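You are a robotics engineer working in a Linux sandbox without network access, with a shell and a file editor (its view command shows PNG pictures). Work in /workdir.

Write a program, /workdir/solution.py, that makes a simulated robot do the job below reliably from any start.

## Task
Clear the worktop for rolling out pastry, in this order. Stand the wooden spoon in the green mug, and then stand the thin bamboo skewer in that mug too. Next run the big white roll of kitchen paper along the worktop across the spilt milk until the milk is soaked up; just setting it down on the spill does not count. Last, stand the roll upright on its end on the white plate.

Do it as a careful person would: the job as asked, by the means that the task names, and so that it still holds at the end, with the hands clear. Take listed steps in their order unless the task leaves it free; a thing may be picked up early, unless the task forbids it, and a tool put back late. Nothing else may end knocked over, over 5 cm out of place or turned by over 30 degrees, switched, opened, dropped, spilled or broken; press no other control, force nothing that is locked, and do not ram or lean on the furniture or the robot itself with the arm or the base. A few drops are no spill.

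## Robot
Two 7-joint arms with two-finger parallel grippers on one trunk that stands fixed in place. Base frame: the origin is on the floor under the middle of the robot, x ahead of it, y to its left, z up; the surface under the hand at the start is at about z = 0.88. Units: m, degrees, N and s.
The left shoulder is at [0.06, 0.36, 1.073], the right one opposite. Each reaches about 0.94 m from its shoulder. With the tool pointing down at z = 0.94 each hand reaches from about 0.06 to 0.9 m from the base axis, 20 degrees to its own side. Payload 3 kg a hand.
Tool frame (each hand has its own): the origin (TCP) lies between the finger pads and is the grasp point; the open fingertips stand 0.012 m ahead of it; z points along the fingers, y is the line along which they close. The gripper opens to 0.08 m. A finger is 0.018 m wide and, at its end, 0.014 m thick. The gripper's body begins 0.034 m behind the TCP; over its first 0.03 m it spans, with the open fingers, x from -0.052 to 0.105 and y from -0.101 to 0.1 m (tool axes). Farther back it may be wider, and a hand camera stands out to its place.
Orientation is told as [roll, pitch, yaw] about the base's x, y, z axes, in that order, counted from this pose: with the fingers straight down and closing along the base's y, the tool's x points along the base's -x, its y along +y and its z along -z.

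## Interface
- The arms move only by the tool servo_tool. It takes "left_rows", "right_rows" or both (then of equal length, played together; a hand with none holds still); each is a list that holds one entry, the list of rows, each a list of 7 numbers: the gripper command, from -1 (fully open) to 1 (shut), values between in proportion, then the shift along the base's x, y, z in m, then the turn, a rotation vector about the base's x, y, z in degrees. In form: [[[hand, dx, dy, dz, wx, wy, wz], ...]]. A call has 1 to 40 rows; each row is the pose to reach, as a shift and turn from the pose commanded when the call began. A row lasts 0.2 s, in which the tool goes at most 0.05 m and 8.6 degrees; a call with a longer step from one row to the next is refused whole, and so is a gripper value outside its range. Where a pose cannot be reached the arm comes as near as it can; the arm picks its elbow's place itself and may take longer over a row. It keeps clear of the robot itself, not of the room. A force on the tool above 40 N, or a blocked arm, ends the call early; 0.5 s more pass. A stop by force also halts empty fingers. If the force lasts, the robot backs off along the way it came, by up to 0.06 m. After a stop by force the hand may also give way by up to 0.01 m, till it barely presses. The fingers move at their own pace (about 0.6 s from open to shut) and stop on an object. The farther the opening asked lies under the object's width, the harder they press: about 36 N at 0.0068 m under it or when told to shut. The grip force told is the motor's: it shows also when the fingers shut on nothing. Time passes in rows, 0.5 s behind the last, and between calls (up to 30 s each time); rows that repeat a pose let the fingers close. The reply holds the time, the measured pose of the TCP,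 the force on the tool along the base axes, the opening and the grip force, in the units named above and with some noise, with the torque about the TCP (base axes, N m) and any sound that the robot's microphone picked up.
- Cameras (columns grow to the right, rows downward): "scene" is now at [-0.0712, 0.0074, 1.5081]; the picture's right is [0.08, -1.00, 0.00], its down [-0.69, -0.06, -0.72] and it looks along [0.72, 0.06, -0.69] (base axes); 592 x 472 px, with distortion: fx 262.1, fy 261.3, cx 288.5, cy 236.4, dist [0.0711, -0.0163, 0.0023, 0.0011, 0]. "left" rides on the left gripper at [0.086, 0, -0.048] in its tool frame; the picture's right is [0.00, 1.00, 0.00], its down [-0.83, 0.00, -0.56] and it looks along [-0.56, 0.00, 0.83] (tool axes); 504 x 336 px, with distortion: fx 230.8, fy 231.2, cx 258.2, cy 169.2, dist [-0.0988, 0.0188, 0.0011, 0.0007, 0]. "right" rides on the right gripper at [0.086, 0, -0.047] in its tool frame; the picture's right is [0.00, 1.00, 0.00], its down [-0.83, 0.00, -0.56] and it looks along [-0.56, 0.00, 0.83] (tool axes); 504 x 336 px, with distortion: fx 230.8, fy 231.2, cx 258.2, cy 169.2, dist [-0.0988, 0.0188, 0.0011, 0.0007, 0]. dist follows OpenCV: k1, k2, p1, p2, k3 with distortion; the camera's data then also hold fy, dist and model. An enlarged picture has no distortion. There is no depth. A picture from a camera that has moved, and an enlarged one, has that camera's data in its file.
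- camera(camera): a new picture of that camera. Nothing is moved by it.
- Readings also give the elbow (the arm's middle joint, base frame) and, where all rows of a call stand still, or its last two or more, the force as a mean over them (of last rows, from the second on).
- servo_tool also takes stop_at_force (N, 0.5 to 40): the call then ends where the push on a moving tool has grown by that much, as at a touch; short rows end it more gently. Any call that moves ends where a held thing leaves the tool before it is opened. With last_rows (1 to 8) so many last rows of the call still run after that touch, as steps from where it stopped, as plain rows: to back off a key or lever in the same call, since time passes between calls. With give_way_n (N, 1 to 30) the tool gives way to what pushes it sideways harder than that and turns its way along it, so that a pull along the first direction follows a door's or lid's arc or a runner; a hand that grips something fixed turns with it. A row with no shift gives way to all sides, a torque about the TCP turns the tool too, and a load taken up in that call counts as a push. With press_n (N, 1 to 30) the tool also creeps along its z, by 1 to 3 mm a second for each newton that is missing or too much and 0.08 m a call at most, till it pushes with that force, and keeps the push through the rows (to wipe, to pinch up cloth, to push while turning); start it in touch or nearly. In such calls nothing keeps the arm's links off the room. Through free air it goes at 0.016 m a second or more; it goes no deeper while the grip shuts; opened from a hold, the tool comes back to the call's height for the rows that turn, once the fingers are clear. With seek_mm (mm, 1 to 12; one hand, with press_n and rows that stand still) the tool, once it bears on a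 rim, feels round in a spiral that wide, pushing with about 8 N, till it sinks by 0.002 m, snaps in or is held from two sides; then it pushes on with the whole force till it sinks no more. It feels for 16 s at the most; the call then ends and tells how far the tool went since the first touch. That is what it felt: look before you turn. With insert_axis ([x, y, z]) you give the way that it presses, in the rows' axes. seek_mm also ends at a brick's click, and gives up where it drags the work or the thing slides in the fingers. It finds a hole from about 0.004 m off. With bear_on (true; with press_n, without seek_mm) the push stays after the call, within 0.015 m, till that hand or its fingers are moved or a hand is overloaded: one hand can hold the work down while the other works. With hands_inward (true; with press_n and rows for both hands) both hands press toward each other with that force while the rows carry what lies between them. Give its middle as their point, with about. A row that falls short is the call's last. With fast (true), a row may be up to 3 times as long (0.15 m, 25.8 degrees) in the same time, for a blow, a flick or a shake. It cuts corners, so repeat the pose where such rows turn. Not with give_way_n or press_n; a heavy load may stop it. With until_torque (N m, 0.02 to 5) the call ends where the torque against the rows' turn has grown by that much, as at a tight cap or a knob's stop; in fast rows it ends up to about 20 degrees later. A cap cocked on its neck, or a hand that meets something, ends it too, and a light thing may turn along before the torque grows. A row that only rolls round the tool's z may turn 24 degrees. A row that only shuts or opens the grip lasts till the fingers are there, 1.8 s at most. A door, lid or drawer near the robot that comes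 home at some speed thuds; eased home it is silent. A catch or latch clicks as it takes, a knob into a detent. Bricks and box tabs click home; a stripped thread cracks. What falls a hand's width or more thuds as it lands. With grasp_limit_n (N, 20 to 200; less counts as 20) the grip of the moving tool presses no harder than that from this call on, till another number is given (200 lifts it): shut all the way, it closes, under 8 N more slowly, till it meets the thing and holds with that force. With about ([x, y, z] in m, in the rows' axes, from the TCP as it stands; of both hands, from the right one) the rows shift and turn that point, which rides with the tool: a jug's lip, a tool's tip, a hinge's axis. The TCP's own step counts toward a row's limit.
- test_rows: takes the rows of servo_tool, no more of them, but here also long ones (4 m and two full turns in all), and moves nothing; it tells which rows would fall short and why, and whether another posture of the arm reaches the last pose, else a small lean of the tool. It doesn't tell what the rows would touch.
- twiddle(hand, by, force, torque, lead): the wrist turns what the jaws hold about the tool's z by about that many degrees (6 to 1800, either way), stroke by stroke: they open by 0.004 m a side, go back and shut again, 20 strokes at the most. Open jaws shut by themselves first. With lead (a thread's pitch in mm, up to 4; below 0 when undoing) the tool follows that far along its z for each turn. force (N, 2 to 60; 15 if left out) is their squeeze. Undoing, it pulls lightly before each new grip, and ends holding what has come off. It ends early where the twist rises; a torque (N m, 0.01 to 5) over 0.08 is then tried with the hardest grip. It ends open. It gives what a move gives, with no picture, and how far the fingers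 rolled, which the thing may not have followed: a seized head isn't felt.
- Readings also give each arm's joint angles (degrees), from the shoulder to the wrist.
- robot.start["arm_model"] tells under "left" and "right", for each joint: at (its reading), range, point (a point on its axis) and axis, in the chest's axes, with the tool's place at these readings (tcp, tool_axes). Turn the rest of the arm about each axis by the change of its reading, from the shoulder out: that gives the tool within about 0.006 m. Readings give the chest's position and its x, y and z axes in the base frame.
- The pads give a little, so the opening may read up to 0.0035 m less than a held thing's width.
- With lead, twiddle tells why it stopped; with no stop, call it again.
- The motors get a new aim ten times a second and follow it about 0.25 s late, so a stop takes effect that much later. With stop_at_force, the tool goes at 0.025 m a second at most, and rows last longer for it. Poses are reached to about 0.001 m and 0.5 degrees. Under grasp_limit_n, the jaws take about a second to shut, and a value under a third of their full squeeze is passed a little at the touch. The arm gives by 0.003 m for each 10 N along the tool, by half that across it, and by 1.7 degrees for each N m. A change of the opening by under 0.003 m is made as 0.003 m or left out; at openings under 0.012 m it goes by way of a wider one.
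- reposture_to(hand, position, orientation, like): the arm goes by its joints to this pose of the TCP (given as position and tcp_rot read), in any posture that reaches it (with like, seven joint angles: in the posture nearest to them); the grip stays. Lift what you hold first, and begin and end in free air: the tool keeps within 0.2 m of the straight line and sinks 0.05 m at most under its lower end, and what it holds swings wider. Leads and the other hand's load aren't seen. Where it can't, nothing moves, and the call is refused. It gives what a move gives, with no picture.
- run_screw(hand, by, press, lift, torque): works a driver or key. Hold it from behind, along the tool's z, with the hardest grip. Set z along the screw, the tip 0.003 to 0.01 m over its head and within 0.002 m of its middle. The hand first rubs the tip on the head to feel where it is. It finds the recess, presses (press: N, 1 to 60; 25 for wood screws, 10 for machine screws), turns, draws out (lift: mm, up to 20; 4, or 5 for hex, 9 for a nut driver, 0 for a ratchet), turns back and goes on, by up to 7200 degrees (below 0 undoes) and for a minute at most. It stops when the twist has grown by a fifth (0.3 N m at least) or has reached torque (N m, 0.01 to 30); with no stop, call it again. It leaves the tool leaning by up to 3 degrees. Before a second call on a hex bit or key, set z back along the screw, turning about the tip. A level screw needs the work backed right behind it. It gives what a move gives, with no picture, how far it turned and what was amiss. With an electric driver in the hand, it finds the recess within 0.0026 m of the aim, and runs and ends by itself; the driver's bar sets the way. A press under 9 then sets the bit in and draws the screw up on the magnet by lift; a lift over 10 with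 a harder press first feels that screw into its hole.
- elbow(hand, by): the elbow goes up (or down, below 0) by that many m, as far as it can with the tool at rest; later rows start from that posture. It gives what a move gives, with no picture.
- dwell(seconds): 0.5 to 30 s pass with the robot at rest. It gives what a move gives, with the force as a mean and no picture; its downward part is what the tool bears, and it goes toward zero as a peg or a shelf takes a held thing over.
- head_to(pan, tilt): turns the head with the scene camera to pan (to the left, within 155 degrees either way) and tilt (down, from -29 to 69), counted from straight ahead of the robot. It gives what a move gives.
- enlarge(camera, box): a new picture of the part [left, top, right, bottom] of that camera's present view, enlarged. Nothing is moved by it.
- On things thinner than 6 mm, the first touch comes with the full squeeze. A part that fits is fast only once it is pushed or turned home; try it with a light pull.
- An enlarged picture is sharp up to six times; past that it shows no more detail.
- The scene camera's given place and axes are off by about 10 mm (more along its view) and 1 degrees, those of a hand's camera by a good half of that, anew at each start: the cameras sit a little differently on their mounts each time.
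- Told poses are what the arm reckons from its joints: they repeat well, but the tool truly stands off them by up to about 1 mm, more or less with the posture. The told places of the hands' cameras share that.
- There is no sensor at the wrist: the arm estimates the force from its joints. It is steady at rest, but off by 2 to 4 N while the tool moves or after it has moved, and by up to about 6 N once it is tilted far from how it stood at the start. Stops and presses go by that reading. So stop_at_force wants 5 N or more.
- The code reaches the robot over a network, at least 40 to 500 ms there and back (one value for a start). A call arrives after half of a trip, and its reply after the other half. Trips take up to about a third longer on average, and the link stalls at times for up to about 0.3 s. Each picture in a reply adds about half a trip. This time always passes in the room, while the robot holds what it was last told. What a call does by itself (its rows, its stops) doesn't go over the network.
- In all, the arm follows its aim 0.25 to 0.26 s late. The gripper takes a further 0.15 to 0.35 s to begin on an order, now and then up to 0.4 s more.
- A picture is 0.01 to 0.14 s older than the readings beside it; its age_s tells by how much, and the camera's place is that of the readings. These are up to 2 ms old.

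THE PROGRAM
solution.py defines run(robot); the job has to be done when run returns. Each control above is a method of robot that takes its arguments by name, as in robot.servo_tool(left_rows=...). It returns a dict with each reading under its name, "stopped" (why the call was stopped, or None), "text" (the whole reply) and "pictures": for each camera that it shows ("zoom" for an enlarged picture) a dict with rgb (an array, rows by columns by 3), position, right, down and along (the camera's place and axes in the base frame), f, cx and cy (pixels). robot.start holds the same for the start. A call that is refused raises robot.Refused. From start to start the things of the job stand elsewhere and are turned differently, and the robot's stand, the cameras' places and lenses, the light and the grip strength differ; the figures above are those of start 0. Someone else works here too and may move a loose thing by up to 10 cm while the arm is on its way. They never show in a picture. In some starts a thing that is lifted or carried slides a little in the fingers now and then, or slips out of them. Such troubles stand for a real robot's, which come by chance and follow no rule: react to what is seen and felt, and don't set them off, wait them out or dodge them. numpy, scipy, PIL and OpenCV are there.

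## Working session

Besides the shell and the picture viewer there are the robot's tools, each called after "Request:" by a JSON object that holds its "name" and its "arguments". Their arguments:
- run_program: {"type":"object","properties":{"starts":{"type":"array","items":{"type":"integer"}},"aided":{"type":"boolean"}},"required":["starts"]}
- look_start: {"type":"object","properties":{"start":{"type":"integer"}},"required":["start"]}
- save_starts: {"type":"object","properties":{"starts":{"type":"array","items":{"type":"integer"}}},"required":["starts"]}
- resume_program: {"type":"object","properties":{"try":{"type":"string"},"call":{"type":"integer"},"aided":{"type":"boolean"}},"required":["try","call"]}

Start 0 reads:
time: 0.0
left_position: [0.4697, 0.3387, 1.2387]
left_tcp_rot: [0.0, 0.0, 0.0]
left_wrist_force: [0.0, 0.0, 0.0]
left_torque: [0.0, 0.0, 0.0]
left_opening: 0.08
left_grasp_force: 0.1
left_joint angles: [2.4, -26.4, 0.4, 120.8, 0.2, 85.7, 2.8]
left_elbow: [-0.007, 0.362, 1.3928]
right_position: [0.591, -0.0914, 1.2547]
right_tcp_rot: [0.0, 0.0, 0.0]
right_wrist_force: [0.0, 0.0, 0.0]
right_torque: [0.0, 0.0, 0.0]
right_opening: 0.08
right_grasp_force: 0.1
right_joint angles: [22.7, 7.7, 4.5, 81.8, -0.6, 90.5, 27.2]
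right_elbow: [0.1719, -0.306, 1.3751]
chest position: [0.0001, 0.0001, 1.073]
chest axes: [[1.0, 0.0, 0.0], [0.0, 1.0, 0.0], [0.0, 0.0, 1.0]]
head pan, tilt: [4.6, 43.9]
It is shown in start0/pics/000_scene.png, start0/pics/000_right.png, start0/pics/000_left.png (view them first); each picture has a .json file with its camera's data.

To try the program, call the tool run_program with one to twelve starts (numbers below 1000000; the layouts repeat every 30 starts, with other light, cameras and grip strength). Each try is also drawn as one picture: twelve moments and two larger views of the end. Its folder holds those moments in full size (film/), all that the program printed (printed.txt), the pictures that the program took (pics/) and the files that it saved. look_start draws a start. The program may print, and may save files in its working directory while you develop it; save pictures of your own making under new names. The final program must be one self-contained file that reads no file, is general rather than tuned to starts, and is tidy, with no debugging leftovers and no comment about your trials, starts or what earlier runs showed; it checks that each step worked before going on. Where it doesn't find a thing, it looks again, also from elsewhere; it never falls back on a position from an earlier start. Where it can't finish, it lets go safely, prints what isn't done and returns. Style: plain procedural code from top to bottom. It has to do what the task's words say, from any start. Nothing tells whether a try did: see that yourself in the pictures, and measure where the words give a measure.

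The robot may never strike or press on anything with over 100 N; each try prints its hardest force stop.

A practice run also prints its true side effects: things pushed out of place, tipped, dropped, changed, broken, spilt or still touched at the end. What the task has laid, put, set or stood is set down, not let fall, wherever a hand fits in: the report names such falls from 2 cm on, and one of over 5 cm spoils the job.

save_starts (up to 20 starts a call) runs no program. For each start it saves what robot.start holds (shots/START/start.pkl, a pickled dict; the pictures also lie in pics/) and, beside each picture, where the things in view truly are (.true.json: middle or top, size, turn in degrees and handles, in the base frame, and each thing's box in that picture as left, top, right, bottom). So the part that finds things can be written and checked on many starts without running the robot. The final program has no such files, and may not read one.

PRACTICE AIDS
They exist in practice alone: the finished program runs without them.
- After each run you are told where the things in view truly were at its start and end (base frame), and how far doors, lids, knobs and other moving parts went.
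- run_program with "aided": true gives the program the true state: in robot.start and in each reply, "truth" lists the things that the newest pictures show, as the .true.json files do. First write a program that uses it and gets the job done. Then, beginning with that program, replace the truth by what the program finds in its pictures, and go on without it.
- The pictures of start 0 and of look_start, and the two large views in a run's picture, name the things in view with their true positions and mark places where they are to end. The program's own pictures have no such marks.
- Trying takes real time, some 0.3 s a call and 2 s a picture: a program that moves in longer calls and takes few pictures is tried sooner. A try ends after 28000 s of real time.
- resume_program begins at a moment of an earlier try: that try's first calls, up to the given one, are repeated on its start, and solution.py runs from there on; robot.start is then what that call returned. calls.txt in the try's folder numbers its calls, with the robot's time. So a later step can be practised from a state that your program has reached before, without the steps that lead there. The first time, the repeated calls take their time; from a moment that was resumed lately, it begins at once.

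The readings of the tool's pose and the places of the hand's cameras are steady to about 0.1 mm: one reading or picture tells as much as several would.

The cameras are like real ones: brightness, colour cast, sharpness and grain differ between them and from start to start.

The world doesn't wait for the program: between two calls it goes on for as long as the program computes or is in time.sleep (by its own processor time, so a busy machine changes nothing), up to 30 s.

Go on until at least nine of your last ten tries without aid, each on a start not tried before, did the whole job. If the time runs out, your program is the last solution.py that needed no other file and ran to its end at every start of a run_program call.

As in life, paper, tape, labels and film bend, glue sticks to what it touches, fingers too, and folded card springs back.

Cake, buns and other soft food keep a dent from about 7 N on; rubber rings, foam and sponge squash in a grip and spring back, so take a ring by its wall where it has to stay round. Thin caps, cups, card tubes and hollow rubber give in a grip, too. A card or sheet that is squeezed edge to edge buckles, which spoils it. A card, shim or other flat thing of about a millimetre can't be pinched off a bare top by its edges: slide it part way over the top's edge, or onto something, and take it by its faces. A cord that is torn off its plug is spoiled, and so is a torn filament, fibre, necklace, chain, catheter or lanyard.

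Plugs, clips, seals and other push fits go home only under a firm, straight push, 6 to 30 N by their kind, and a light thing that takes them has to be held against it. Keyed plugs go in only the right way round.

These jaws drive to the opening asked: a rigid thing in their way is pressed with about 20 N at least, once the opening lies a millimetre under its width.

```bash
cd /workdir; ls -laR . | head -50; for f in start0/pics/*.json; do echo $f; cat $f; echo; done; nproc; free -g; python3 -V; pip list 2>/dev/null | head -60
```

```text
.:
total 16
drwxr-xr-x  4 agent agent 4096 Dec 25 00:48 .
drwxr-xr-x 22 root  root  4096 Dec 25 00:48 ..
drwxr-xr-x  2 agent agent 4096 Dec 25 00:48 pics
drwxr-xr-x  3 agent agent 4096 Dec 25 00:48 start0

./pics:
total 8
drwxr-xr-x 2 agent agent 4096 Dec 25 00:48 .
drwxr-xr-x 4 agent agent 4096 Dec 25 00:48 ..

./start0:
total 12
drwxr-xr-x 3 agent agent 4096 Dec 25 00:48 .
drwxr-xr-x 4 agent agent 4096 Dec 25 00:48 ..
drwxr-xr-x 2 agent agent 4096 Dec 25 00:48 pics

./start0/pics:
total 816
drwxr-xr-x 2 agent agent   4096 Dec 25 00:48 .
drwxr-xr-x 3 agent agent   4096 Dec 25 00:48 ..
-rw-r--r-- 1 agent agent    272 Jan  1  1970 000_left.json
-rw-r--r-- 1 agent agent 210989 Jan  1  1970 000_left.png
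-rw-r--r-- 1 agent agent    273 Jan  1  1970 000_right.json
-rw-r--r-- 1 agent agent 262044 Jan  1  1970 000_right.png
-rw-r--r-- 1 agent agent    277 Jan  1  1970 000_scene.json
-rw-r--r-- 1 agent agent 336811 Jan  1  1970 000_scene.png
start0/pics/000_left.json
{"position": [0.3841, 0.3382, 1.2858], "right": [-0.0004, 1.0, 0.0002], "down": [0.8272, 0.0002, 0.5619], "along": [0.5619, 0.0005, -0.8272], "f": 230.8, "cx": 258.2, "cy": 169.2, "fy": 231.2, "dist": [-0.0988, 0.0188, 0.0011, 0.0007, 0], "model": "radial", "age_s": 0.02}
start0/pics/000_right.json
{"position": [0.5047, -0.0918, 1.302], "right": [-0.0011, 1.0, 0.0004], "down": [0.8267, 0.0007, 0.5627], "along": [0.5627, 0.0009, -0.8267], "f": 230.8, "cx": 258.2, "cy": 169.2, "fy": 231.2, "dist": [-0.0988, 0.0188, 0.0011, 0.0007, 0], "model": "radial", "age_s": 0.046}
start0/pics/000_scene.json
{"position": [-0.0712, 0.0074, 1.5081], "right": [0.0795, -0.9968, 0.0], "down": [-0.6912, -0.0551, -0.7205], "along": [0.7182, 0.0573, -0.6934], "f": 262.1, "cx": 288.5, "cy": 236.4, "fy": 261.3, "dist": [0.0711, -0.0163, 0.0023, 0.0011, 0], "model": "radial", "age_s": 0.043}
2
               total        used        free      shared  buff/cache   available
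Mem:               3           0           3           0           0           3
Swap:              0           0           0
Python 3.13.15
```

View /workdir/start0/pics/000_scene.png

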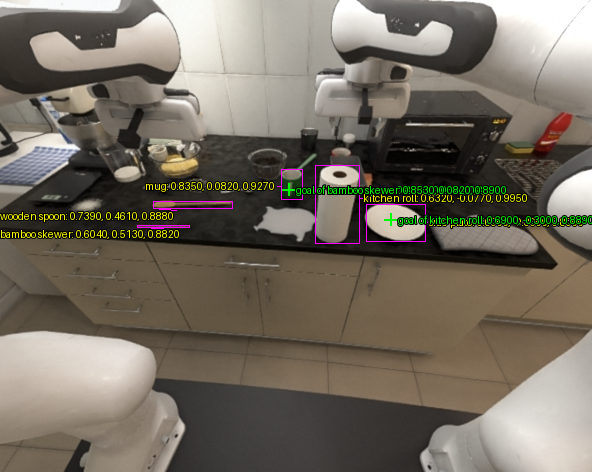

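View /workdir/start0/pics/000_right.png

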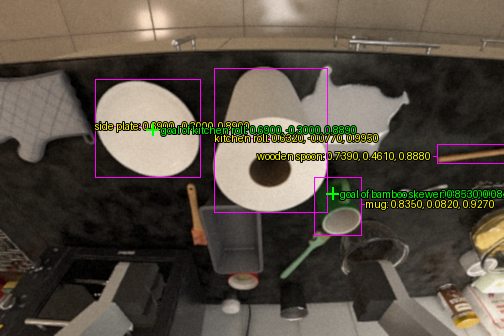

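View /workdir/start0/pics/000_left.png

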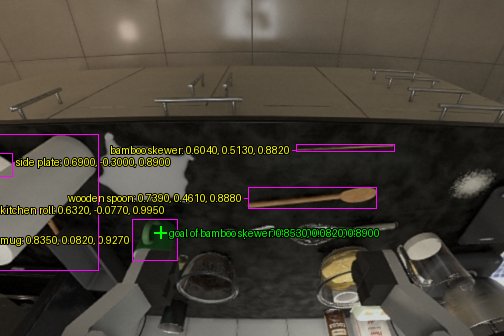

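Request:
{"name": "save_starts", "arguments": {"starts": [0,1,2,3,4,5,6,7,8,9,10,11,12,13,14,15,16,17,18,19]}}

```text
shots/0: start.pkl, pics/000_scene.true.json, pics/000_right.true.json, pics/000_left.true.json
shots/1: start.pkl, pics/000_scene.true.json, pics/000_right.true.json, pics/000_left.true.json
shots/2: start.pkl, pics/000_scene.true.json, pics/000_right.true.json, pics/000_left.true.json
shots/3: start.pkl, pics/000_scene.true.json, pics/000_right.true.json, pics/000_left.true.json
shots/4: start.pkl, pics/000_scene.true.json, pics/000_right.true.json, pics/000_left.true.json
shots/5: start.pkl, pics/000_scene.true.json, pics/000_right.true.json, pics/000_left.true.json
shots/6: start.pkl, pics/000_scene.true.json, pics/000_right.true.json, pics/000_left.true.json
shots/7: start.pkl, pics/000_scene.true.json, pics/000_right.true.json, pics/000_left.true.json
shots/8: start.pkl, pics/000_scene.true.json, pics/000_right.true.json, pics/000_left.true.json
shots/9: start.pkl, pics/000_scene.true.json, pics/000_right.true.json, pics/000_left.true.json
shots/10: start.pkl, pics/000_scene.true.json, pics/000_right.true.json, pics/000_left.true.json
shots/11: start.pkl, pics/000_scene.true.json, pics/000_right.true.json, pics/000_left.true.json
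shots/12: start.pkl, pics/000_scene.true.json, pics/000_right.true.json, pics/000_left.true.json
shots/13: start.pkl, pics/000_scene.true.json, pics/000_right.true.json, pics/000_left.true.json
shots/14: start.pkl, pics/000_scene.true.json, pics/000_right.true.json, pics/000_left.true.json
shots/15: start.pkl, pics/000_scene.true.json, pics/000_right.true.json, pics/000_left.true.json
shots/16: start.pkl, pics/000_scene.true.json, pics/000_right.true.json, pics/000_left.true.json
shots/17: start.pkl, pics/000_scene.true.json, pics/000_right.true.json, pics/000_left.true.json
shots/18: start.pkl, pics/000_scene.true.json, pics/000_right.true.json, pics/000_left.true.json
shots/19: start.pkl, pics/000_scene.true.json, pics/000_right.true.json, pics/000_left.true.json
```

```bash
cd /workdir; ls -R shots/0; cat shots/0/pics/000_scene.true.json; python3 -c "
import pickle
s=pickle.load(open('shots/0/start.pkl','rb'))
for k,v in s.items():
    if k=='pictures':
        for c,p in v.items(): print(c,{a:(b.shape if a=='rgb' else b) for a,b in p.items()})
    else: print(k,repr(v))
"; python3 -c "import cv2,scipy,numpy,PIL;print(cv2.__version__,scipy.__version__,numpy.__version__,PIL.__version__)"; python3 -c "import matplotlib; print(matplotlib.__version__)"; python3 -c "import sklearn"; python3 -c "import torch"; which gcc
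```

```text
shots/0:
pics
start.pkl

shots/0/pics:
000_left.json
000_left.png
000_left.true.json
000_right.json
000_right.png
000_right.true.json
000_scene.json
000_scene.png
000_scene.true.json
{"time_s": 0.0, "things": [{"name": "wooden spoon", "centre": [0.739, 0.461, 0.888], "size": [0.299, 0.048, 0.016], "yaw": 98.0, "tilt": 0, "foot_top_z": [0.88, 0.896], "handles": [[0.747, 0.402, 0.886]], "box": [153, 201, 232, 208]}, {"name": "mug", "centre": [0.835, 0.082, 0.927], "size": [0.116, 0.078, 0.095], "yaw": 179.0, "tilt": 0, "foot_top_z": [0.88, 0.975], "handles": [[0.782, 0.083, 0.935]], "box": [281, 169, 302, 199]}, {"name": "bamboo skewer", "centre": [0.604, 0.513, 0.882], "size": [0.2, 0.004, 0.003], "yaw": -86.0, "tilt": 0, "foot_top_z": [0.88, 0.883], "box": [137, 225, 189, 227]}, {"name": "kitchen roll", "centre": [0.632, -0.077, 0.995], "size": [0.112, 0.112, 0.23], "yaw": -128.0, "tilt": 0, "foot_top_z": [0.88, 1.11], "box": [315, 165, 359, 243]}, {"name": "side plate", "centre": [0.69, -0.3, 0.89], "size": [0.2, 0.197, 0.02], "yaw": -90.0, "tilt": 0, "foot_top_z": [0.88, 0.9], "box": [366, 204, 425, 241]}]}stopped None
text 'time: 0.0\nleft_position: [0.4697, 0.3387, 1.2387]\nleft_tcp_rot: [0.0, 0.0, 0.0]\nleft_wrist_force: [0.0, 0.0, 0.0]\nleft_torque: [0.0, 0.0, 0.0]\nleft_opening: 0.08\nleft_grasp_force: 0.1\nleft_joint angles: [2.4, -26.4, 0.4, 120.8, 0.2, 85.7, 2.8]\nleft_elbow: [-0.007, 0.362, 1.3928]\nright_position: [0.591, -0.0914, 1.2547]\nright_tcp_rot: [0.0, 0.0, 0.0]\nright_wrist_force: [0.0, 0.0, 0.0]\nright_torque: [0.0, 0.0, 0.0]\nright_opening: 0.08\nright_grasp_force: 0.1\nright_joint angles: [22.7, 7.7, 4.5, 81.8, -0.6, 90.5, 27.2]\nright_elbow: [0.1719, -0.306, 1.3751]\nchest position: [0.0001, 0.0001, 1.073]\nchest axes: [[1.0, 0.0, 0.0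], [0.0, 1.0, 0.0], [0.0, 0.0, 1.0]]\nhead pan, tilt: [4.6, 43.9]'
time 0.0
left_position [0.4697, 0.3387, 1.2387]
left_tcp_rot [0.0, 0.0, 0.0]
left_wrist_force [0.0, 0.0, 0.0]
left_torque [0.0, 0.0, 0.0]
left_opening 0.08
left_grasp_force 0.1
left_joint angles [2.4, -26.4, 0.4, 120.8, 0.2, 85.7, 2.8]
left_elbow [-0.007, 0.362, 1.3928]
right_position [0.591, -0.0914, 1.2547]
right_tcp_rot [0.0, 0.0, 0.0]
right_wrist_force [0.0, 0.0, 0.0]
right_torque [0.0, 0.0, 0.0]
right_opening 0.08
right_grasp_force 0.1
right_joint angles [22.7, 7.7, 4.5, 81.8, -0.6, 90.5, 27.2]
right_elbow [0.1719, -0.306, 1.3751]
chest position [0.0001, 0.0001, 1.073]
chest axes [[1.0, 0.0, 0.0], [0.0, 1.0, 0.0], [0.0, 0.0, 1.0]]
head pan, tilt [4.6, 43.9]
scene {'position': array([-0.0712,  0.0074,  1.5081]), 'right': array([ 0.0795, -0.9968,  0.    ]), 'down': array([-0.6912, -0.0551, -0.7205]), 'along': array([ 0.7182,  0.0573, -0.6934]), 'f': 262.1, 'cx': 288.5, 'cy': 236.4, 'fy': 261.3, 'dist': array([ 0.0711, -0.0163,  0.0023,  0.0011,  0.    ]), 'model': 'radial', 'age_s': 0.043, 'rgb': (472, 592, 3)}
right {'position': array([ 0.5047, -0.0918,  1.302 ]), 'right': array([-1.1e-03,  1.0e+00,  4.0e-04]), 'down': array([8.267e-01, 7.000e-04, 5.627e-01]), 'along': array([ 0.5627,  0.0009, -0.8267]), 'f': 230.8, 'cx': 258.2, 'cy': 169.2, 'fy': 231.2, 'dist': array([-0.0988,  0.0188,  0.0011,  0.0007,  0.    ]), 'model': 'radial', 'age_s': 0.046, 'rgb': (336, 504, 3)}
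left {'position': array([0.3841, 0.3382, 1.2858]), 'right': array([-4.e-04,  1.e+00,  2.e-04]), 'down': array([8.272e-01, 2.000e-04, 5.619e-01]), 'along': array([ 5.619e-01,  5.000e-04, -8.272e-01]), 'f': 230.8, 'cx': 258.2, 'cy': 169.2, 'fy': 231.2, 'dist': array([-0.0988,  0.0188,  0.0011,  0.0007,  0.    ]), 'model': 'radial', 'age_s': 0.02, 'rgb': (336, 504, 3)}
arm_model {'left': {'at': [2.44, -26.43, 0.41, 120.8, 0.2, 85.67, 2.76], 'range': [[-164.0, 164.0], [-99.0, 99.0], [-164.0, 164.0], [6.0, 174.0], [-164.0, 164.0], [-33.0, 179.0], [-209.0, 119.0]], 'point': [[0.06, 0.36, 0.0], [0.06, 0.36, 0.0], [-0.0805, 0.366, 0.283], [-0.0068, 0.3622, 0.3197], [0.3819, 0.343, 0.3727], [0.3819, 0.343, 0.3727], [0.4697, 0.3387, 0.2656]], 'axis': [[0.0, 0.0, -1.0], [0.0426, 0.9991, 0.0], [0.4448, -0.019, -0.8954], [0.049, 0.9988, 0.0032], [-0.9959, 0.0487, 0.0761], [0.0488, 0.9988, -0.0003], [0.0007, 0.0003, 1.0]], 'slides': [False, False, False, False, False, False, False], 'tcp': [0.4697, 0.3386, 0.1656], 'tool_axes': [[-1.0, 0.0007, 0.0007], [0.0007, 1.0, -0.0003], [-0.0007, -0.0003, -1.0]]}, 'right': {'at': [22.74, 7.67, 4.54, 81.8, -0.61, 90.55, 27.25], 'range': [[-164.0, 164.0], [-99.0, 99.0], [-164.0, 164.0], [6.0, 174.0], [-164.0, 164.0], [-33.0, 179.0], [-209.0, 119.0]], 'point': [[0.06, -0.36, 0.0], [0.06, -0.36, 0.0], [0.0989, -0.3437, 0.3132], [0.1715, -0.3062, 0.3022], [0.5126, -0.1316, 0.3885], [0.5126, -0.1316, 0.3885], [0.5909, -0.0914, 0.2815]], 'axis': [[0.0, 0.0, 1.0], [-0.3865, 0.9223, 0.0], [0.123, 0.0516, 0.9911], [-0.4576, 0.8891, 0.0106], [0.8891, 0.4576, 0.0098], [-0.4576, 0.8892, -0.0001], [0.0003, 0.0, -1.0]], 'slides': [False, False, False, False, False, False, False], 'tcp': [0.5909, -0.0914, 0.1815], 'tool_axes': [[-1.0, 0.0003, -0.0003], [0.0003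, 1.0, 0.0], [0.0003, 0.0, -1.0]]}}
4.12.0 1.16.1 2.3.5 12.3.0Traceback (most recent call last):
  File "<string>", line 1, in <module>
    import matplotlib; print(matplotlib.__version__)
    ^^^^^^^^^^^^^^^^^
ModuleNotFoundError: No module named 'matplotlib'
Traceback (most recent call last):
  File "<string>", line 1, in <module>
    import sklearn
ModuleNotFoundError: No module named 'sklearn'
Traceback (most recent call last):
  File "<string>", line 1, in <module>
    import torch
ModuleNotFoundError: No module named 'torch'
which: no gcc in (/usr/local/sbin:/usr/local/bin:/usr/sbin:/usr/bin:/sbin:/bin)
```

```bash
cd /workdir; cat > tab.py <<'E'
import json,sys,pickle,glob,os
for s in sorted(int(x) for x in os.listdir('shots')):
    T={}
    for c in ('scene','left','right'):
        for t in json.load(open(f'shots/{s}/pics/000_{c}.true.json'))['things']: T[t['name']]=t
    st=pickle.load(open(f'shots/{s}/start.pkl','rb'))
    print('==',s,st['left_position'],st['right_position'],st['head pan, tilt'],st['chest position'])
    for n,t in sorted(T.items()): print('   ',n,t['centre'],t['size'],t['yaw'],t['tilt'],t['foot_top_z'],t.get('handles',''))
E
python3 tab.py
python3 -c "
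from PIL import Image
for k in range(0,20,6):
    ims=[Image.open(f'shots/{s}/pics/000_scene.png') for s in range(k,min(k+6,20))]
    W=Image.new('RGB',(592*3,472*2))
    for i,im in enumerate(ims): W.paste(im,(592*(i%3),472*(i//3)))
    W.save(f'/tmp/m{k}.png')
"
```

```text
== 0 [0.4697, 0.3387, 1.2387] [0.591, -0.0914, 1.2547] [4.6, 43.9] [0.0001, 0.0001, 1.073]
    bamboo skewer [0.604, 0.513, 0.882] [0.2, 0.004, 0.003] -86.0 0 [0.88, 0.883] 
    kitchen roll [0.632, -0.077, 0.995] [0.112, 0.112, 0.23] -128.0 0 [0.88, 1.11] 
    mug [0.835, 0.082, 0.927] [0.116, 0.078, 0.095] 179.0 0 [0.88, 0.975] [[0.782, 0.083, 0.935]]
    side plate [0.69, -0.3, 0.89] [0.2, 0.197, 0.02] -90.0 0 [0.88, 0.9] 
    wooden spoon [0.739, 0.461, 0.888] [0.299, 0.048, 0.016] 98.0 0 [0.88, 0.896] [[0.747, 0.402, 0.886]]
== 1 [0.5281, 0.4081, 1.2115] [0.5634, -0.1615, 1.2219] [9.2, 34.8] [0.0002, -0.0001, 1.073]
    bamboo skewer [0.572, 0.326, 0.882] [0.2, 0.004, 0.003] 80.0 0 [0.88, 0.883] 
    kitchen roll [0.578, -0.075, 0.995] [0.112, 0.112, 0.23] -151.0 0 [0.88, 1.11] 
    mug [0.801, 0.113, 0.927] [0.116, 0.078, 0.095] -98.0 0 [0.88, 0.975] [[0.794, 0.06, 0.935]]
    side plate [0.64, -0.3, 0.89] [0.2, 0.197, 0.02] -90.0 0 [0.88, 0.9] 
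    teaspoon [0.8, 0.31, 0.887] [0.14, 0.029, 0.014] -82.0 0 [0.88, 0.894] [[0.797, 0.329, 0.887]]
    whisk [0.785, 0.56, 0.907] [0.289, 0.056, 0.053] -87.0 0 [0.88, 0.933] [[0.779, 0.64, 0.894]]
    wooden spoon [0.601, 0.543, 0.888] [0.299, 0.048, 0.016] -145.0 0 [0.88, 0.896] [[0.65, 0.577, 0.886]]
== 2 [0.4707, 0.3215, 1.2457] [0.5088, -0.1151, 1.2314] [2.9, 32.8] [0.0, 0.0001, 1.073]
    bamboo skewer [0.545, 0.349, 0.882] [0.2, 0.004, 0.003] -64.0 0 [0.88, 0.883] 
    kitchen roll [0.575, -0.029, 0.995] [0.112, 0.112, 0.23] 18.0 0 [0.88, 1.11] 
    mug [0.768, 0.172, 0.927] [0.116, 0.078, 0.095] 39.0 0 [0.88, 0.975] [[0.81, 0.206, 0.935]]
    side plate [0.644, -0.22, 0.89] [0.2, 0.197, 0.02] -86.0 0 [0.88, 0.9] 
    wooden spoon [0.688, 0.407, 0.888] [0.299, 0.048, 0.016] -98.0 0 [0.88, 0.896] [[0.697, 0.466, 0.886]]
== 3 [0.594, 0.3507, 1.1918] [0.6248, -0.1932, 1.1974] [-3.3, 32.5] [0.0001, 0.0001, 1.0732]
    bamboo skewer [0.599, 0.325, 0.882] [0.2, 0.004, 0.003] 79.0 0 [0.88, 0.883] 
    kitchen roll [0.604, -0.1, 0.995] [0.112, 0.112, 0.23] -102.0 0 [0.88, 1.11] 
    loaf tin [0.955, -0.145, 0.915] [0.25, 0.13, 0.07] 2.0 0 [0.88, 0.95] 
    mug [0.821, 0.078, 0.927] [0.116, 0.078, 0.095] -129.0 0 [0.88, 0.975] [[0.787, 0.036, 0.935]]
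    side plate [0.69, -0.3, 0.89] [0.2, 0.197, 0.02] -90.0 0 [0.88, 0.9] 
    teaspoon [0.85, 0.31, 0.887] [0.14, 0.029, 0.014] -82.0 0 [0.88, 0.894] [[0.847, 0.329, 0.887]]
    whisk [0.835, 0.56, 0.907] [0.289, 0.056, 0.053] -87.0 0 [0.88, 0.933] [[0.829, 0.64, 0.894]]
    wooden spoon [0.695, 0.352, 0.888] [0.299, 0.048, 0.016] -97.0 0 [0.88, 0.896] [[0.703, 0.411, 0.886]]
== 4 [0.483, 0.2204, 1.2503] [0.5623, -0.1634, 1.2371] [1.8, 33.4] [-0.0001, -0.0002, 1.0728]
    bamboo skewer [0.687, 0.249, 0.882] [0.2, 0.004, 0.003] -74.0 0 [0.88, 0.883] 
    kitchen roll [0.617, -0.135, 0.995] [0.112, 0.112, 0.23] -27.0 0 [0.88, 1.11] 
    mug [0.844, -0.043, 0.927] [0.116, 0.078, 0.095] 50.0 0 [0.88, 0.975] [[0.878, -0.002, 0.935]]
    side plate [0.69, -0.35, 0.89] [0.2, 0.197, 0.02] -90.0 0 [0.88, 0.9] 
    wooden spoon [0.591, 0.406, 0.888] [0.299, 0.048, 0.016] 97.0 0 [0.88, 0.896] [[0.598, 0.347, 0.886]]
== 5 [0.5016, 0.3346, 1.2121] [0.5135, -0.1696, 1.2014] [7.9, 36.4] [0.0, -0.0, 1.073]
    bamboo skewer [0.599, 0.507, 0.882] [0.2, 0.004, 0.003] -82.0 0 [0.88, 0.883] 
    kitchen roll [0.663, -0.071, 0.995] [0.112, 0.112, 0.23] -150.0 0 [0.88, 1.11] 
    mug [0.883, 0.032, 0.927] [0.116, 0.078, 0.095] 5.0 0 [0.88, 0.975] [[0.936, 0.037, 0.935]]
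    side plate [0.662, -0.292, 0.89] [0.2, 0.197, 0.02] -8.0 0 [0.88, 0.9] 
    wooden spoon [0.693, 0.371, 0.888] [0.299, 0.048, 0.016] 93.0 0 [0.88, 0.896] [[0.696, 0.311, 0.886]]
== 6 [0.4749, 0.2655, 1.1869] [0.5641, -0.1151, 1.2796] [3.4, 37.0] [-0.0, 0.0002, 1.073]
    bamboo skewer [0.56, 0.278, 0.882] [0.2, 0.004, 0.003] 94.0 0 [0.88, 0.883] 
    kitchen roll [0.644, -0.062, 0.995] [0.112, 0.112, 0.23] 47.0 0 [0.88, 1.11] 
    mug [0.817, 0.107, 0.927] [0.116, 0.078, 0.095] 75.0 0 [0.88, 0.975] [[0.831, 0.159, 0.935]]
    side plate [0.69, -0.3, 0.89] [0.2, 0.197, 0.02] -90.0 0 [0.88, 0.9] 
    wooden spoon [0.629, 0.568, 0.888] [0.299, 0.048, 0.016] 96.0 0 [0.88, 0.896] [[0.635, 0.509, 0.886]]
== 7 [0.4728, 0.3506, 1.2161] [0.5303, -0.0767, 1.2662] [6.1, 43.4] [0.0001, -0.0002, 1.073]
    bamboo skewer [0.587, 0.25, 0.882] [0.2, 0.004, 0.003] -97.0 0 [0.88, 0.883] 
    kitchen roll [0.679, -0.105, 0.995] [0.112, 0.112, 0.23] -169.0 0 [0.88, 1.11] 
    mug [0.978, 0.366, 0.927] [0.116, 0.078, 0.095] -41.0 0 [0.88, 0.975] [[1.018, 0.331, 0.935]]
    side plate [0.69, -0.3, 0.89] [0.2, 0.197, 0.02] -90.0 0 [0.88, 0.9] 
    wooden spoon [0.693, 0.414, 0.888] [0.299, 0.048, 0.016] -88.0 0 [0.88, 0.896] [[0.691, 0.473, 0.886]]
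== 8 [0.431, 0.3134, 1.201] [0.6417, -0.1569, 1.1953] [0.7, 35.8] [0.0, 0.0001, 1.073]
    bamboo skewer [0.624, 0.261, 0.882] [0.2, 0.004, 0.003] 34.0 0 [0.88, 0.883] 
    kitchen roll [0.713, -0.09, 0.995] [0.112, 0.112, 0.23] 28.0 0 [0.88, 1.11] 
    loaf tin [0.955, -0.145, 0.915] [0.25, 0.13, 0.07] 2.0 0 [0.88, 0.95] 
    mug [0.821, 0.104, 0.927] [0.116, 0.078, 0.095] 176.0 0 [0.88, 0.975] [[0.768, 0.108, 0.935]]
    pastry brush [0.93, -0.245, 0.886] [0.206, 0.036, 0.011] -2.0 0 [0.88, 0.891] [[0.891, -0.244, 0.885]]
    side plate [0.69, -0.3, 0.89] [0.2, 0.197, 0.02] -90.0 0 [0.88, 0.9] 
    wooden spoon [0.701, 0.517, 0.888] [0.299, 0.048, 0.016] 87.0 0 [0.88, 0.896] [[0.697, 0.458, 0.886]]
== 9 [0.5083, 0.3351, 1.2228] [0.6382, -0.1423, 1.1972] [-1.7, 31.1] [0.0001, -0.0001, 1.0731]
    bamboo skewer [0.673, 0.503, 0.882] [0.2, 0.004, 0.003] 89.0 0 [0.88, 0.883] 
    kitchen roll [0.737, -0.081, 0.995] [0.112, 0.112, 0.23] -99.0 0 [0.88, 1.11] 
    loaf tin [0.955, -0.145, 0.915] [0.25, 0.13, 0.07] 2.0 0 [0.88, 0.95] 
    mug [0.84, 0.152, 0.927] [0.116, 0.078, 0.095] -90.0 0 [0.88, 0.975] [[0.84, 0.098, 0.935]]
    pastry brush [0.93, -0.245, 0.886] [0.206, 0.036, 0.011] -2.0 0 [0.88, 0.891] [[0.891, -0.244, 0.885]]
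    side plate [0.69, -0.3, 0.89] [0.2, 0.197, 0.02] -90.0 0 [0.88, 0.9] 
    wooden spoon [0.726, 0.387, 0.888] [0.299, 0.048, 0.016] -86.0 0 [0.88, 0.896] [[0.722, 0.446, 0.886]]
== 10 [0.4985, 0.1869, 1.28] [0.5693, -0.2246, 1.2111] [4.5, 32.8] [0.0, 0.0, 1.0732]
    bamboo skewer [0.665, 0.154, 0.882] [0.2, 0.004, 0.003] 24.0 0 [0.88, 0.883] 
    kitchen roll [0.71, -0.125, 0.995] [0.112, 0.112, 0.23] 20.0 0 [0.88, 1.11] 
    mug [0.84, 0.102, 0.927] [0.116, 0.078, 0.095] -90.0 0 [0.88, 0.975] [[0.84, 0.048, 0.935]]
    side plate [0.69, -0.35, 0.89] [0.2, 0.197, 0.02] -90.0 0 [0.88, 0.9] 
    wooden spoon [0.672, 0.357, 0.888] [0.299, 0.048, 0.016] -64.0 0 [0.88, 0.896] [[0.646, 0.411, 0.886]]
== 11 [0.5934, 0.2803, 1.2708] [0.4752, -0.2199, 1.1977] [3.1, 45.7] [0.0001, 0.0001, 1.073]
    bamboo skewer [0.661, 0.195, 0.882] [0.2, 0.004, 0.003] -2.0 0 [0.88, 0.883] 
    kitchen roll [0.692, -0.133, 0.995] [0.112, 0.112, 0.23] 92.0 0 [0.88, 1.11] 
    mug [0.789, 0.015, 0.927] [0.116, 0.078, 0.095] -121.0 0 [0.88, 0.975] [[0.761, -0.031, 0.935]]
    side plate [0.594, -0.323, 0.89] [0.2, 0.197, 0.02] -174.0 0 [0.88, 0.9] 
    teaspoon [0.8, 0.26, 0.887] [0.14, 0.029, 0.014] -82.0 0 [0.88, 0.894] [[0.797, 0.279, 0.887]]
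    wooden spoon [0.661, 0.372, 0.888] [0.299, 0.048, 0.016] -101.0 0 [0.88, 0.896] [[0.672, 0.43, 0.886]]
== 12 [0.5735, 0.3991, 1.2751] [0.5822, -0.096, 1.2721] [3.7, 39.2] [0.0001, -0.0, 1.0729]
    bamboo skewer [0.537, 0.37, 0.882] [0.2, 0.004, 0.003] 87.0 0 [0.88, 0.883] 
    kitchen roll [0.607, -0.048, 0.995] [0.112, 0.112, 0.23] 148.0 0 [0.88, 1.11] 
    mug [0.782, 0.176, 0.927] [0.116, 0.078, 0.095] -65.0 0 [0.88, 0.975] [[0.805, 0.127, 0.935]]
    side plate [0.578, -0.243, 0.89] [0.2, 0.197, 0.02] -177.0 0 [0.88, 0.9] 
    wooden spoon [0.649, 0.471, 0.888] [0.299, 0.048, 0.016] 87.0 0 [0.88, 0.896] [[0.645, 0.412, 0.886]]
== 13 [0.5887, 0.2792, 1.2647] [0.4704, -0.1197, 1.2442] [-2.0, 46.1] [-0.0, 0.0, 1.0731]
    bamboo skewer [0.629, 0.343, 0.882] [0.2, 0.004, 0.003] -79.0 0 [0.88, 0.883] 
    kitchen roll [0.612, -0.09, 0.995] [0.112, 0.112, 0.23] -84.0 0 [0.88, 1.11] 
    mug [0.817, 0.102, 0.927] [0.116, 0.078, 0.095] -172.0 0 [0.88, 0.975] [[0.764, 0.095, 0.935]]
    side plate [0.69, -0.3, 0.89] [0.2, 0.197, 0.02] -90.0 0 [0.88, 0.9] 
    wooden spoon [0.713, 0.438, 0.888] [0.299, 0.048, 0.016] -89.0 0 [0.88, 0.896] [[0.712, 0.497, 0.886]]
== 14 [0.5269, 0.3781, 1.2202] [0.6292, -0.1571, 1.2438] [-3.2, 32.1] [-0.0, 0.0, 1.0729]
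    bamboo skewer [0.658, 0.448, 0.882] [0.2, 0.004, 0.003] 83.0 0 [0.88, 0.883] 
    kitchen roll [0.689, -0.065, 0.995] [0.112, 0.112, 0.23] 83.0 0 [0.88, 1.11] 
    mug [0.826, 0.09, 0.927] [0.116, 0.078, 0.095] 107.0 0 [0.88, 0.975] [[0.81, 0.141, 0.935]]
    side plate [0.69, -0.3, 0.89] [0.2, 0.197, 0.02] -90.0 0 [0.88, 0.9] 
    wooden spoon [0.75, 0.42, 0.888] [0.299, 0.048, 0.016] -90.0 0 [0.88, 0.896] [[0.751, 0.479, 0.886]]
== 15 [0.5254, 0.4203, 1.2847] [0.5885, -0.1332, 1.2008] [8.4, 43.5] [-0.0001, -0.0, 1.073]
    bamboo skewer [0.594, 0.553, 0.882] [0.2, 0.004, 0.003] 68.0 0 [0.88, 0.883] 
    kitchen roll [0.626, -0.047, 0.995] [0.112, 0.112, 0.23] -162.0 0 [0.88, 1.11] 
    loaf tin [0.905, -0.095, 0.915] [0.25, 0.13, 0.07] 2.0 0 [0.88, 0.95] 
    mug [0.792, 0.164, 0.927] [0.116, 0.078, 0.095] -77.0 0 [0.88, 0.975] [[0.805, 0.112, 0.935]]
    pastry brush [0.88, -0.195, 0.886] [0.206, 0.036, 0.011] -2.0 0 [0.88, 0.891] [[0.841, -0.194, 0.885]]
    side plate [0.64, -0.25, 0.89] [0.2, 0.197, 0.02] -90.0 0 [0.88, 0.9] 
    wooden spoon [0.679, 0.53, 0.888] [0.299, 0.048, 0.016] 87.0 0 [0.88, 0.896] [[0.675, 0.471, 0.886]]
== 16 [0.486, 0.2011, 1.2687] [0.5856, -0.1657, 1.2339] [3.3, 27.7] [-0.0, -0.0001, 1.0729]
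    bamboo skewer [0.643, 0.321, 0.882] [0.2, 0.004, 0.003] -87.0 0 [0.88, 0.883] 
    kitchen roll [0.69, -0.13, 0.995] [0.112, 0.112, 0.23] 139.0 0 [0.88, 1.11] 
    mug [0.876, 0.077, 0.927] [0.116, 0.078, 0.095] -57.0 0 [0.88, 0.975] [[0.905, 0.032, 0.935]]
    side plate [0.745, -0.338, 0.89] [0.2, 0.197, 0.02] -1.0 0 [0.88, 0.9] 
    wooden spoon [0.781, 0.328, 0.888] [0.299, 0.048, 0.016] 85.0 0 [0.88, 0.896] [[0.776, 0.269, 0.886]]
== 17 [0.4717, 0.2185, 1.2908] [0.5144, -0.1607, 1.1899] [5.3, 28.2] [0.0, -0.0001, 1.0729]
    bamboo skewer [0.667, 0.213, 0.882] [0.2, 0.004, 0.003] 2.0 0 [0.88, 0.883] 
    kitchen roll [0.711, -0.127, 0.995] [0.112, 0.112, 0.23] -7.0 0 [0.88, 1.11] 
    mug [0.835, 0.097, 0.927] [0.116, 0.078, 0.095] 166.0 0 [0.88, 0.975] [[0.783, 0.11, 0.935]]
    side plate [0.69, -0.35, 0.89] [0.2, 0.197, 0.02] -90.0 0 [0.88, 0.9] 
    wooden spoon [0.719, 0.57, 0.888] [0.299, 0.048, 0.016] 85.0 0 [0.88, 0.896] [[0.714, 0.511, 0.886]]
== 18 [0.5374, 0.2991, 1.294] [0.6247, -0.1747, 1.2009] [3.7, 40.4] [0.0001, 0.0, 1.073]
    bamboo skewer [0.598, 0.41, 0.882] [0.2, 0.004, 0.003] 66.0 0 [0.88, 0.883] 
    kitchen roll [0.605, -0.112, 0.995] [0.112, 0.112, 0.23] 28.0 0 [0.88, 1.11] 
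    loaf tin [0.955, -0.195, 0.915] [0.25, 0.13, 0.07] 2.0 0 [0.88, 0.95] 
    mug [0.888, -0.01, 0.927] [0.116, 0.078, 0.095] -89.0 0 [0.88, 0.975] [[0.889, -0.064, 0.935]]
    side plate [0.69, -0.35, 0.89] [0.2, 0.197, 0.02] -90.0 0 [0.88, 0.9] 
    wooden spoon [0.696, 0.312, 0.888] [0.299, 0.048, 0.016] 90.0 0 [0.88, 0.896] [[0.696, 0.252, 0.886]]
== 19 [0.581, 0.3722, 1.1919] [0.5187, -0.1555, 1.2272] [-1.2, 41.2] [-0.0, -0.0002, 1.0732]
    bamboo skewer [0.648, 0.467, 0.882] [0.2, 0.004, 0.003] 119.0 0 [0.88, 0.883] 
    kitchen roll [0.677, -0.125, 0.995] [0.112, 0.112, 0.23] 1.0 0 [0.88, 1.11] 
    mug [0.818, 0.101, 0.927] [0.116, 0.078, 0.095] 15.0 0 [0.88, 0.975] [[0.87, 0.115, 0.935]]
    side plate [0.69, -0.3, 0.89] [0.2, 0.197, 0.02] -90.0 0 [0.88, 0.9] 
    teaspoon [0.85, 0.31, 0.887] [0.14, 0.029, 0.014] -82.0 0 [0.88, 0.894] [[0.847, 0.329, 0.887]]
    whisk [0.835, 0.56, 0.907] [0.289, 0.056, 0.053] -87.0 0 [0.88, 0.933] [[0.829, 0.64, 0.894]]
    wooden spoon [0.75, 0.42, 0.888] [0.299, 0.048, 0.016] -90.0 0 [0.88, 0.896] [[0.751, 0.479, 0.886]]
```

View /tmp/m0.png

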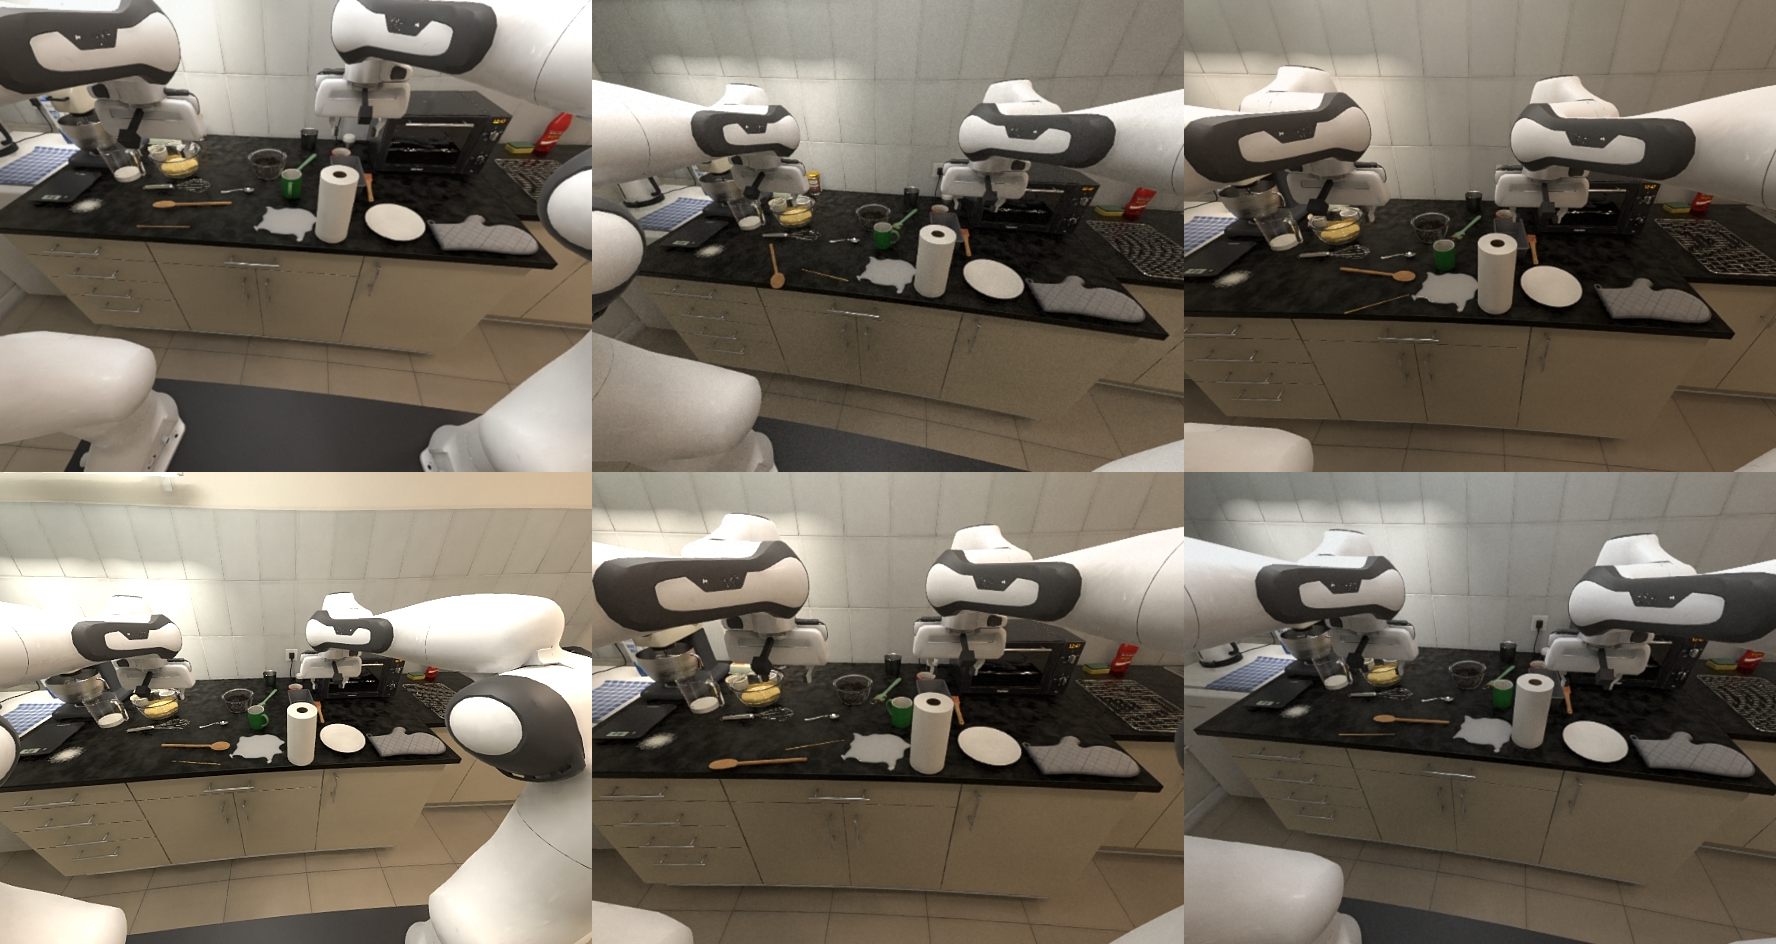

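Request:
{"name": "save_starts", "arguments": {"starts": [20,21,22,23,24,25,26,27,28,29]}}

```text
shots/20: start.pkl, pics/000_scene.true.json, pics/000_right.true.json, pics/000_left.true.json
shots/21: start.pkl, pics/000_scene.true.json, pics/000_right.true.json, pics/000_left.true.json
shots/22: start.pkl, pics/000_scene.true.json, pics/000_right.true.json, pics/000_left.true.json
shots/23: start.pkl, pics/000_scene.true.json, pics/000_right.true.json, pics/000_left.true.json
shots/24: start.pkl, pics/000_scene.true.json, pics/000_right.true.json, pics/000_left.true.json
shots/25: start.pkl, pics/000_scene.true.json, pics/000_right.true.json, pics/000_left.true.json
shots/26: start.pkl, pics/000_scene.true.json, pics/000_right.true.json, pics/000_left.true.json
shots/27: start.pkl, pics/000_scene.true.json, pics/000_right.true.json, pics/000_left.true.json
shots/28: start.pkl, pics/000_scene.true.json, pics/000_right.true.json, pics/000_left.true.json
shots/29: start.pkl, pics/000_scene.true.json, pics/000_right.true.json, pics/000_left.true.json
```

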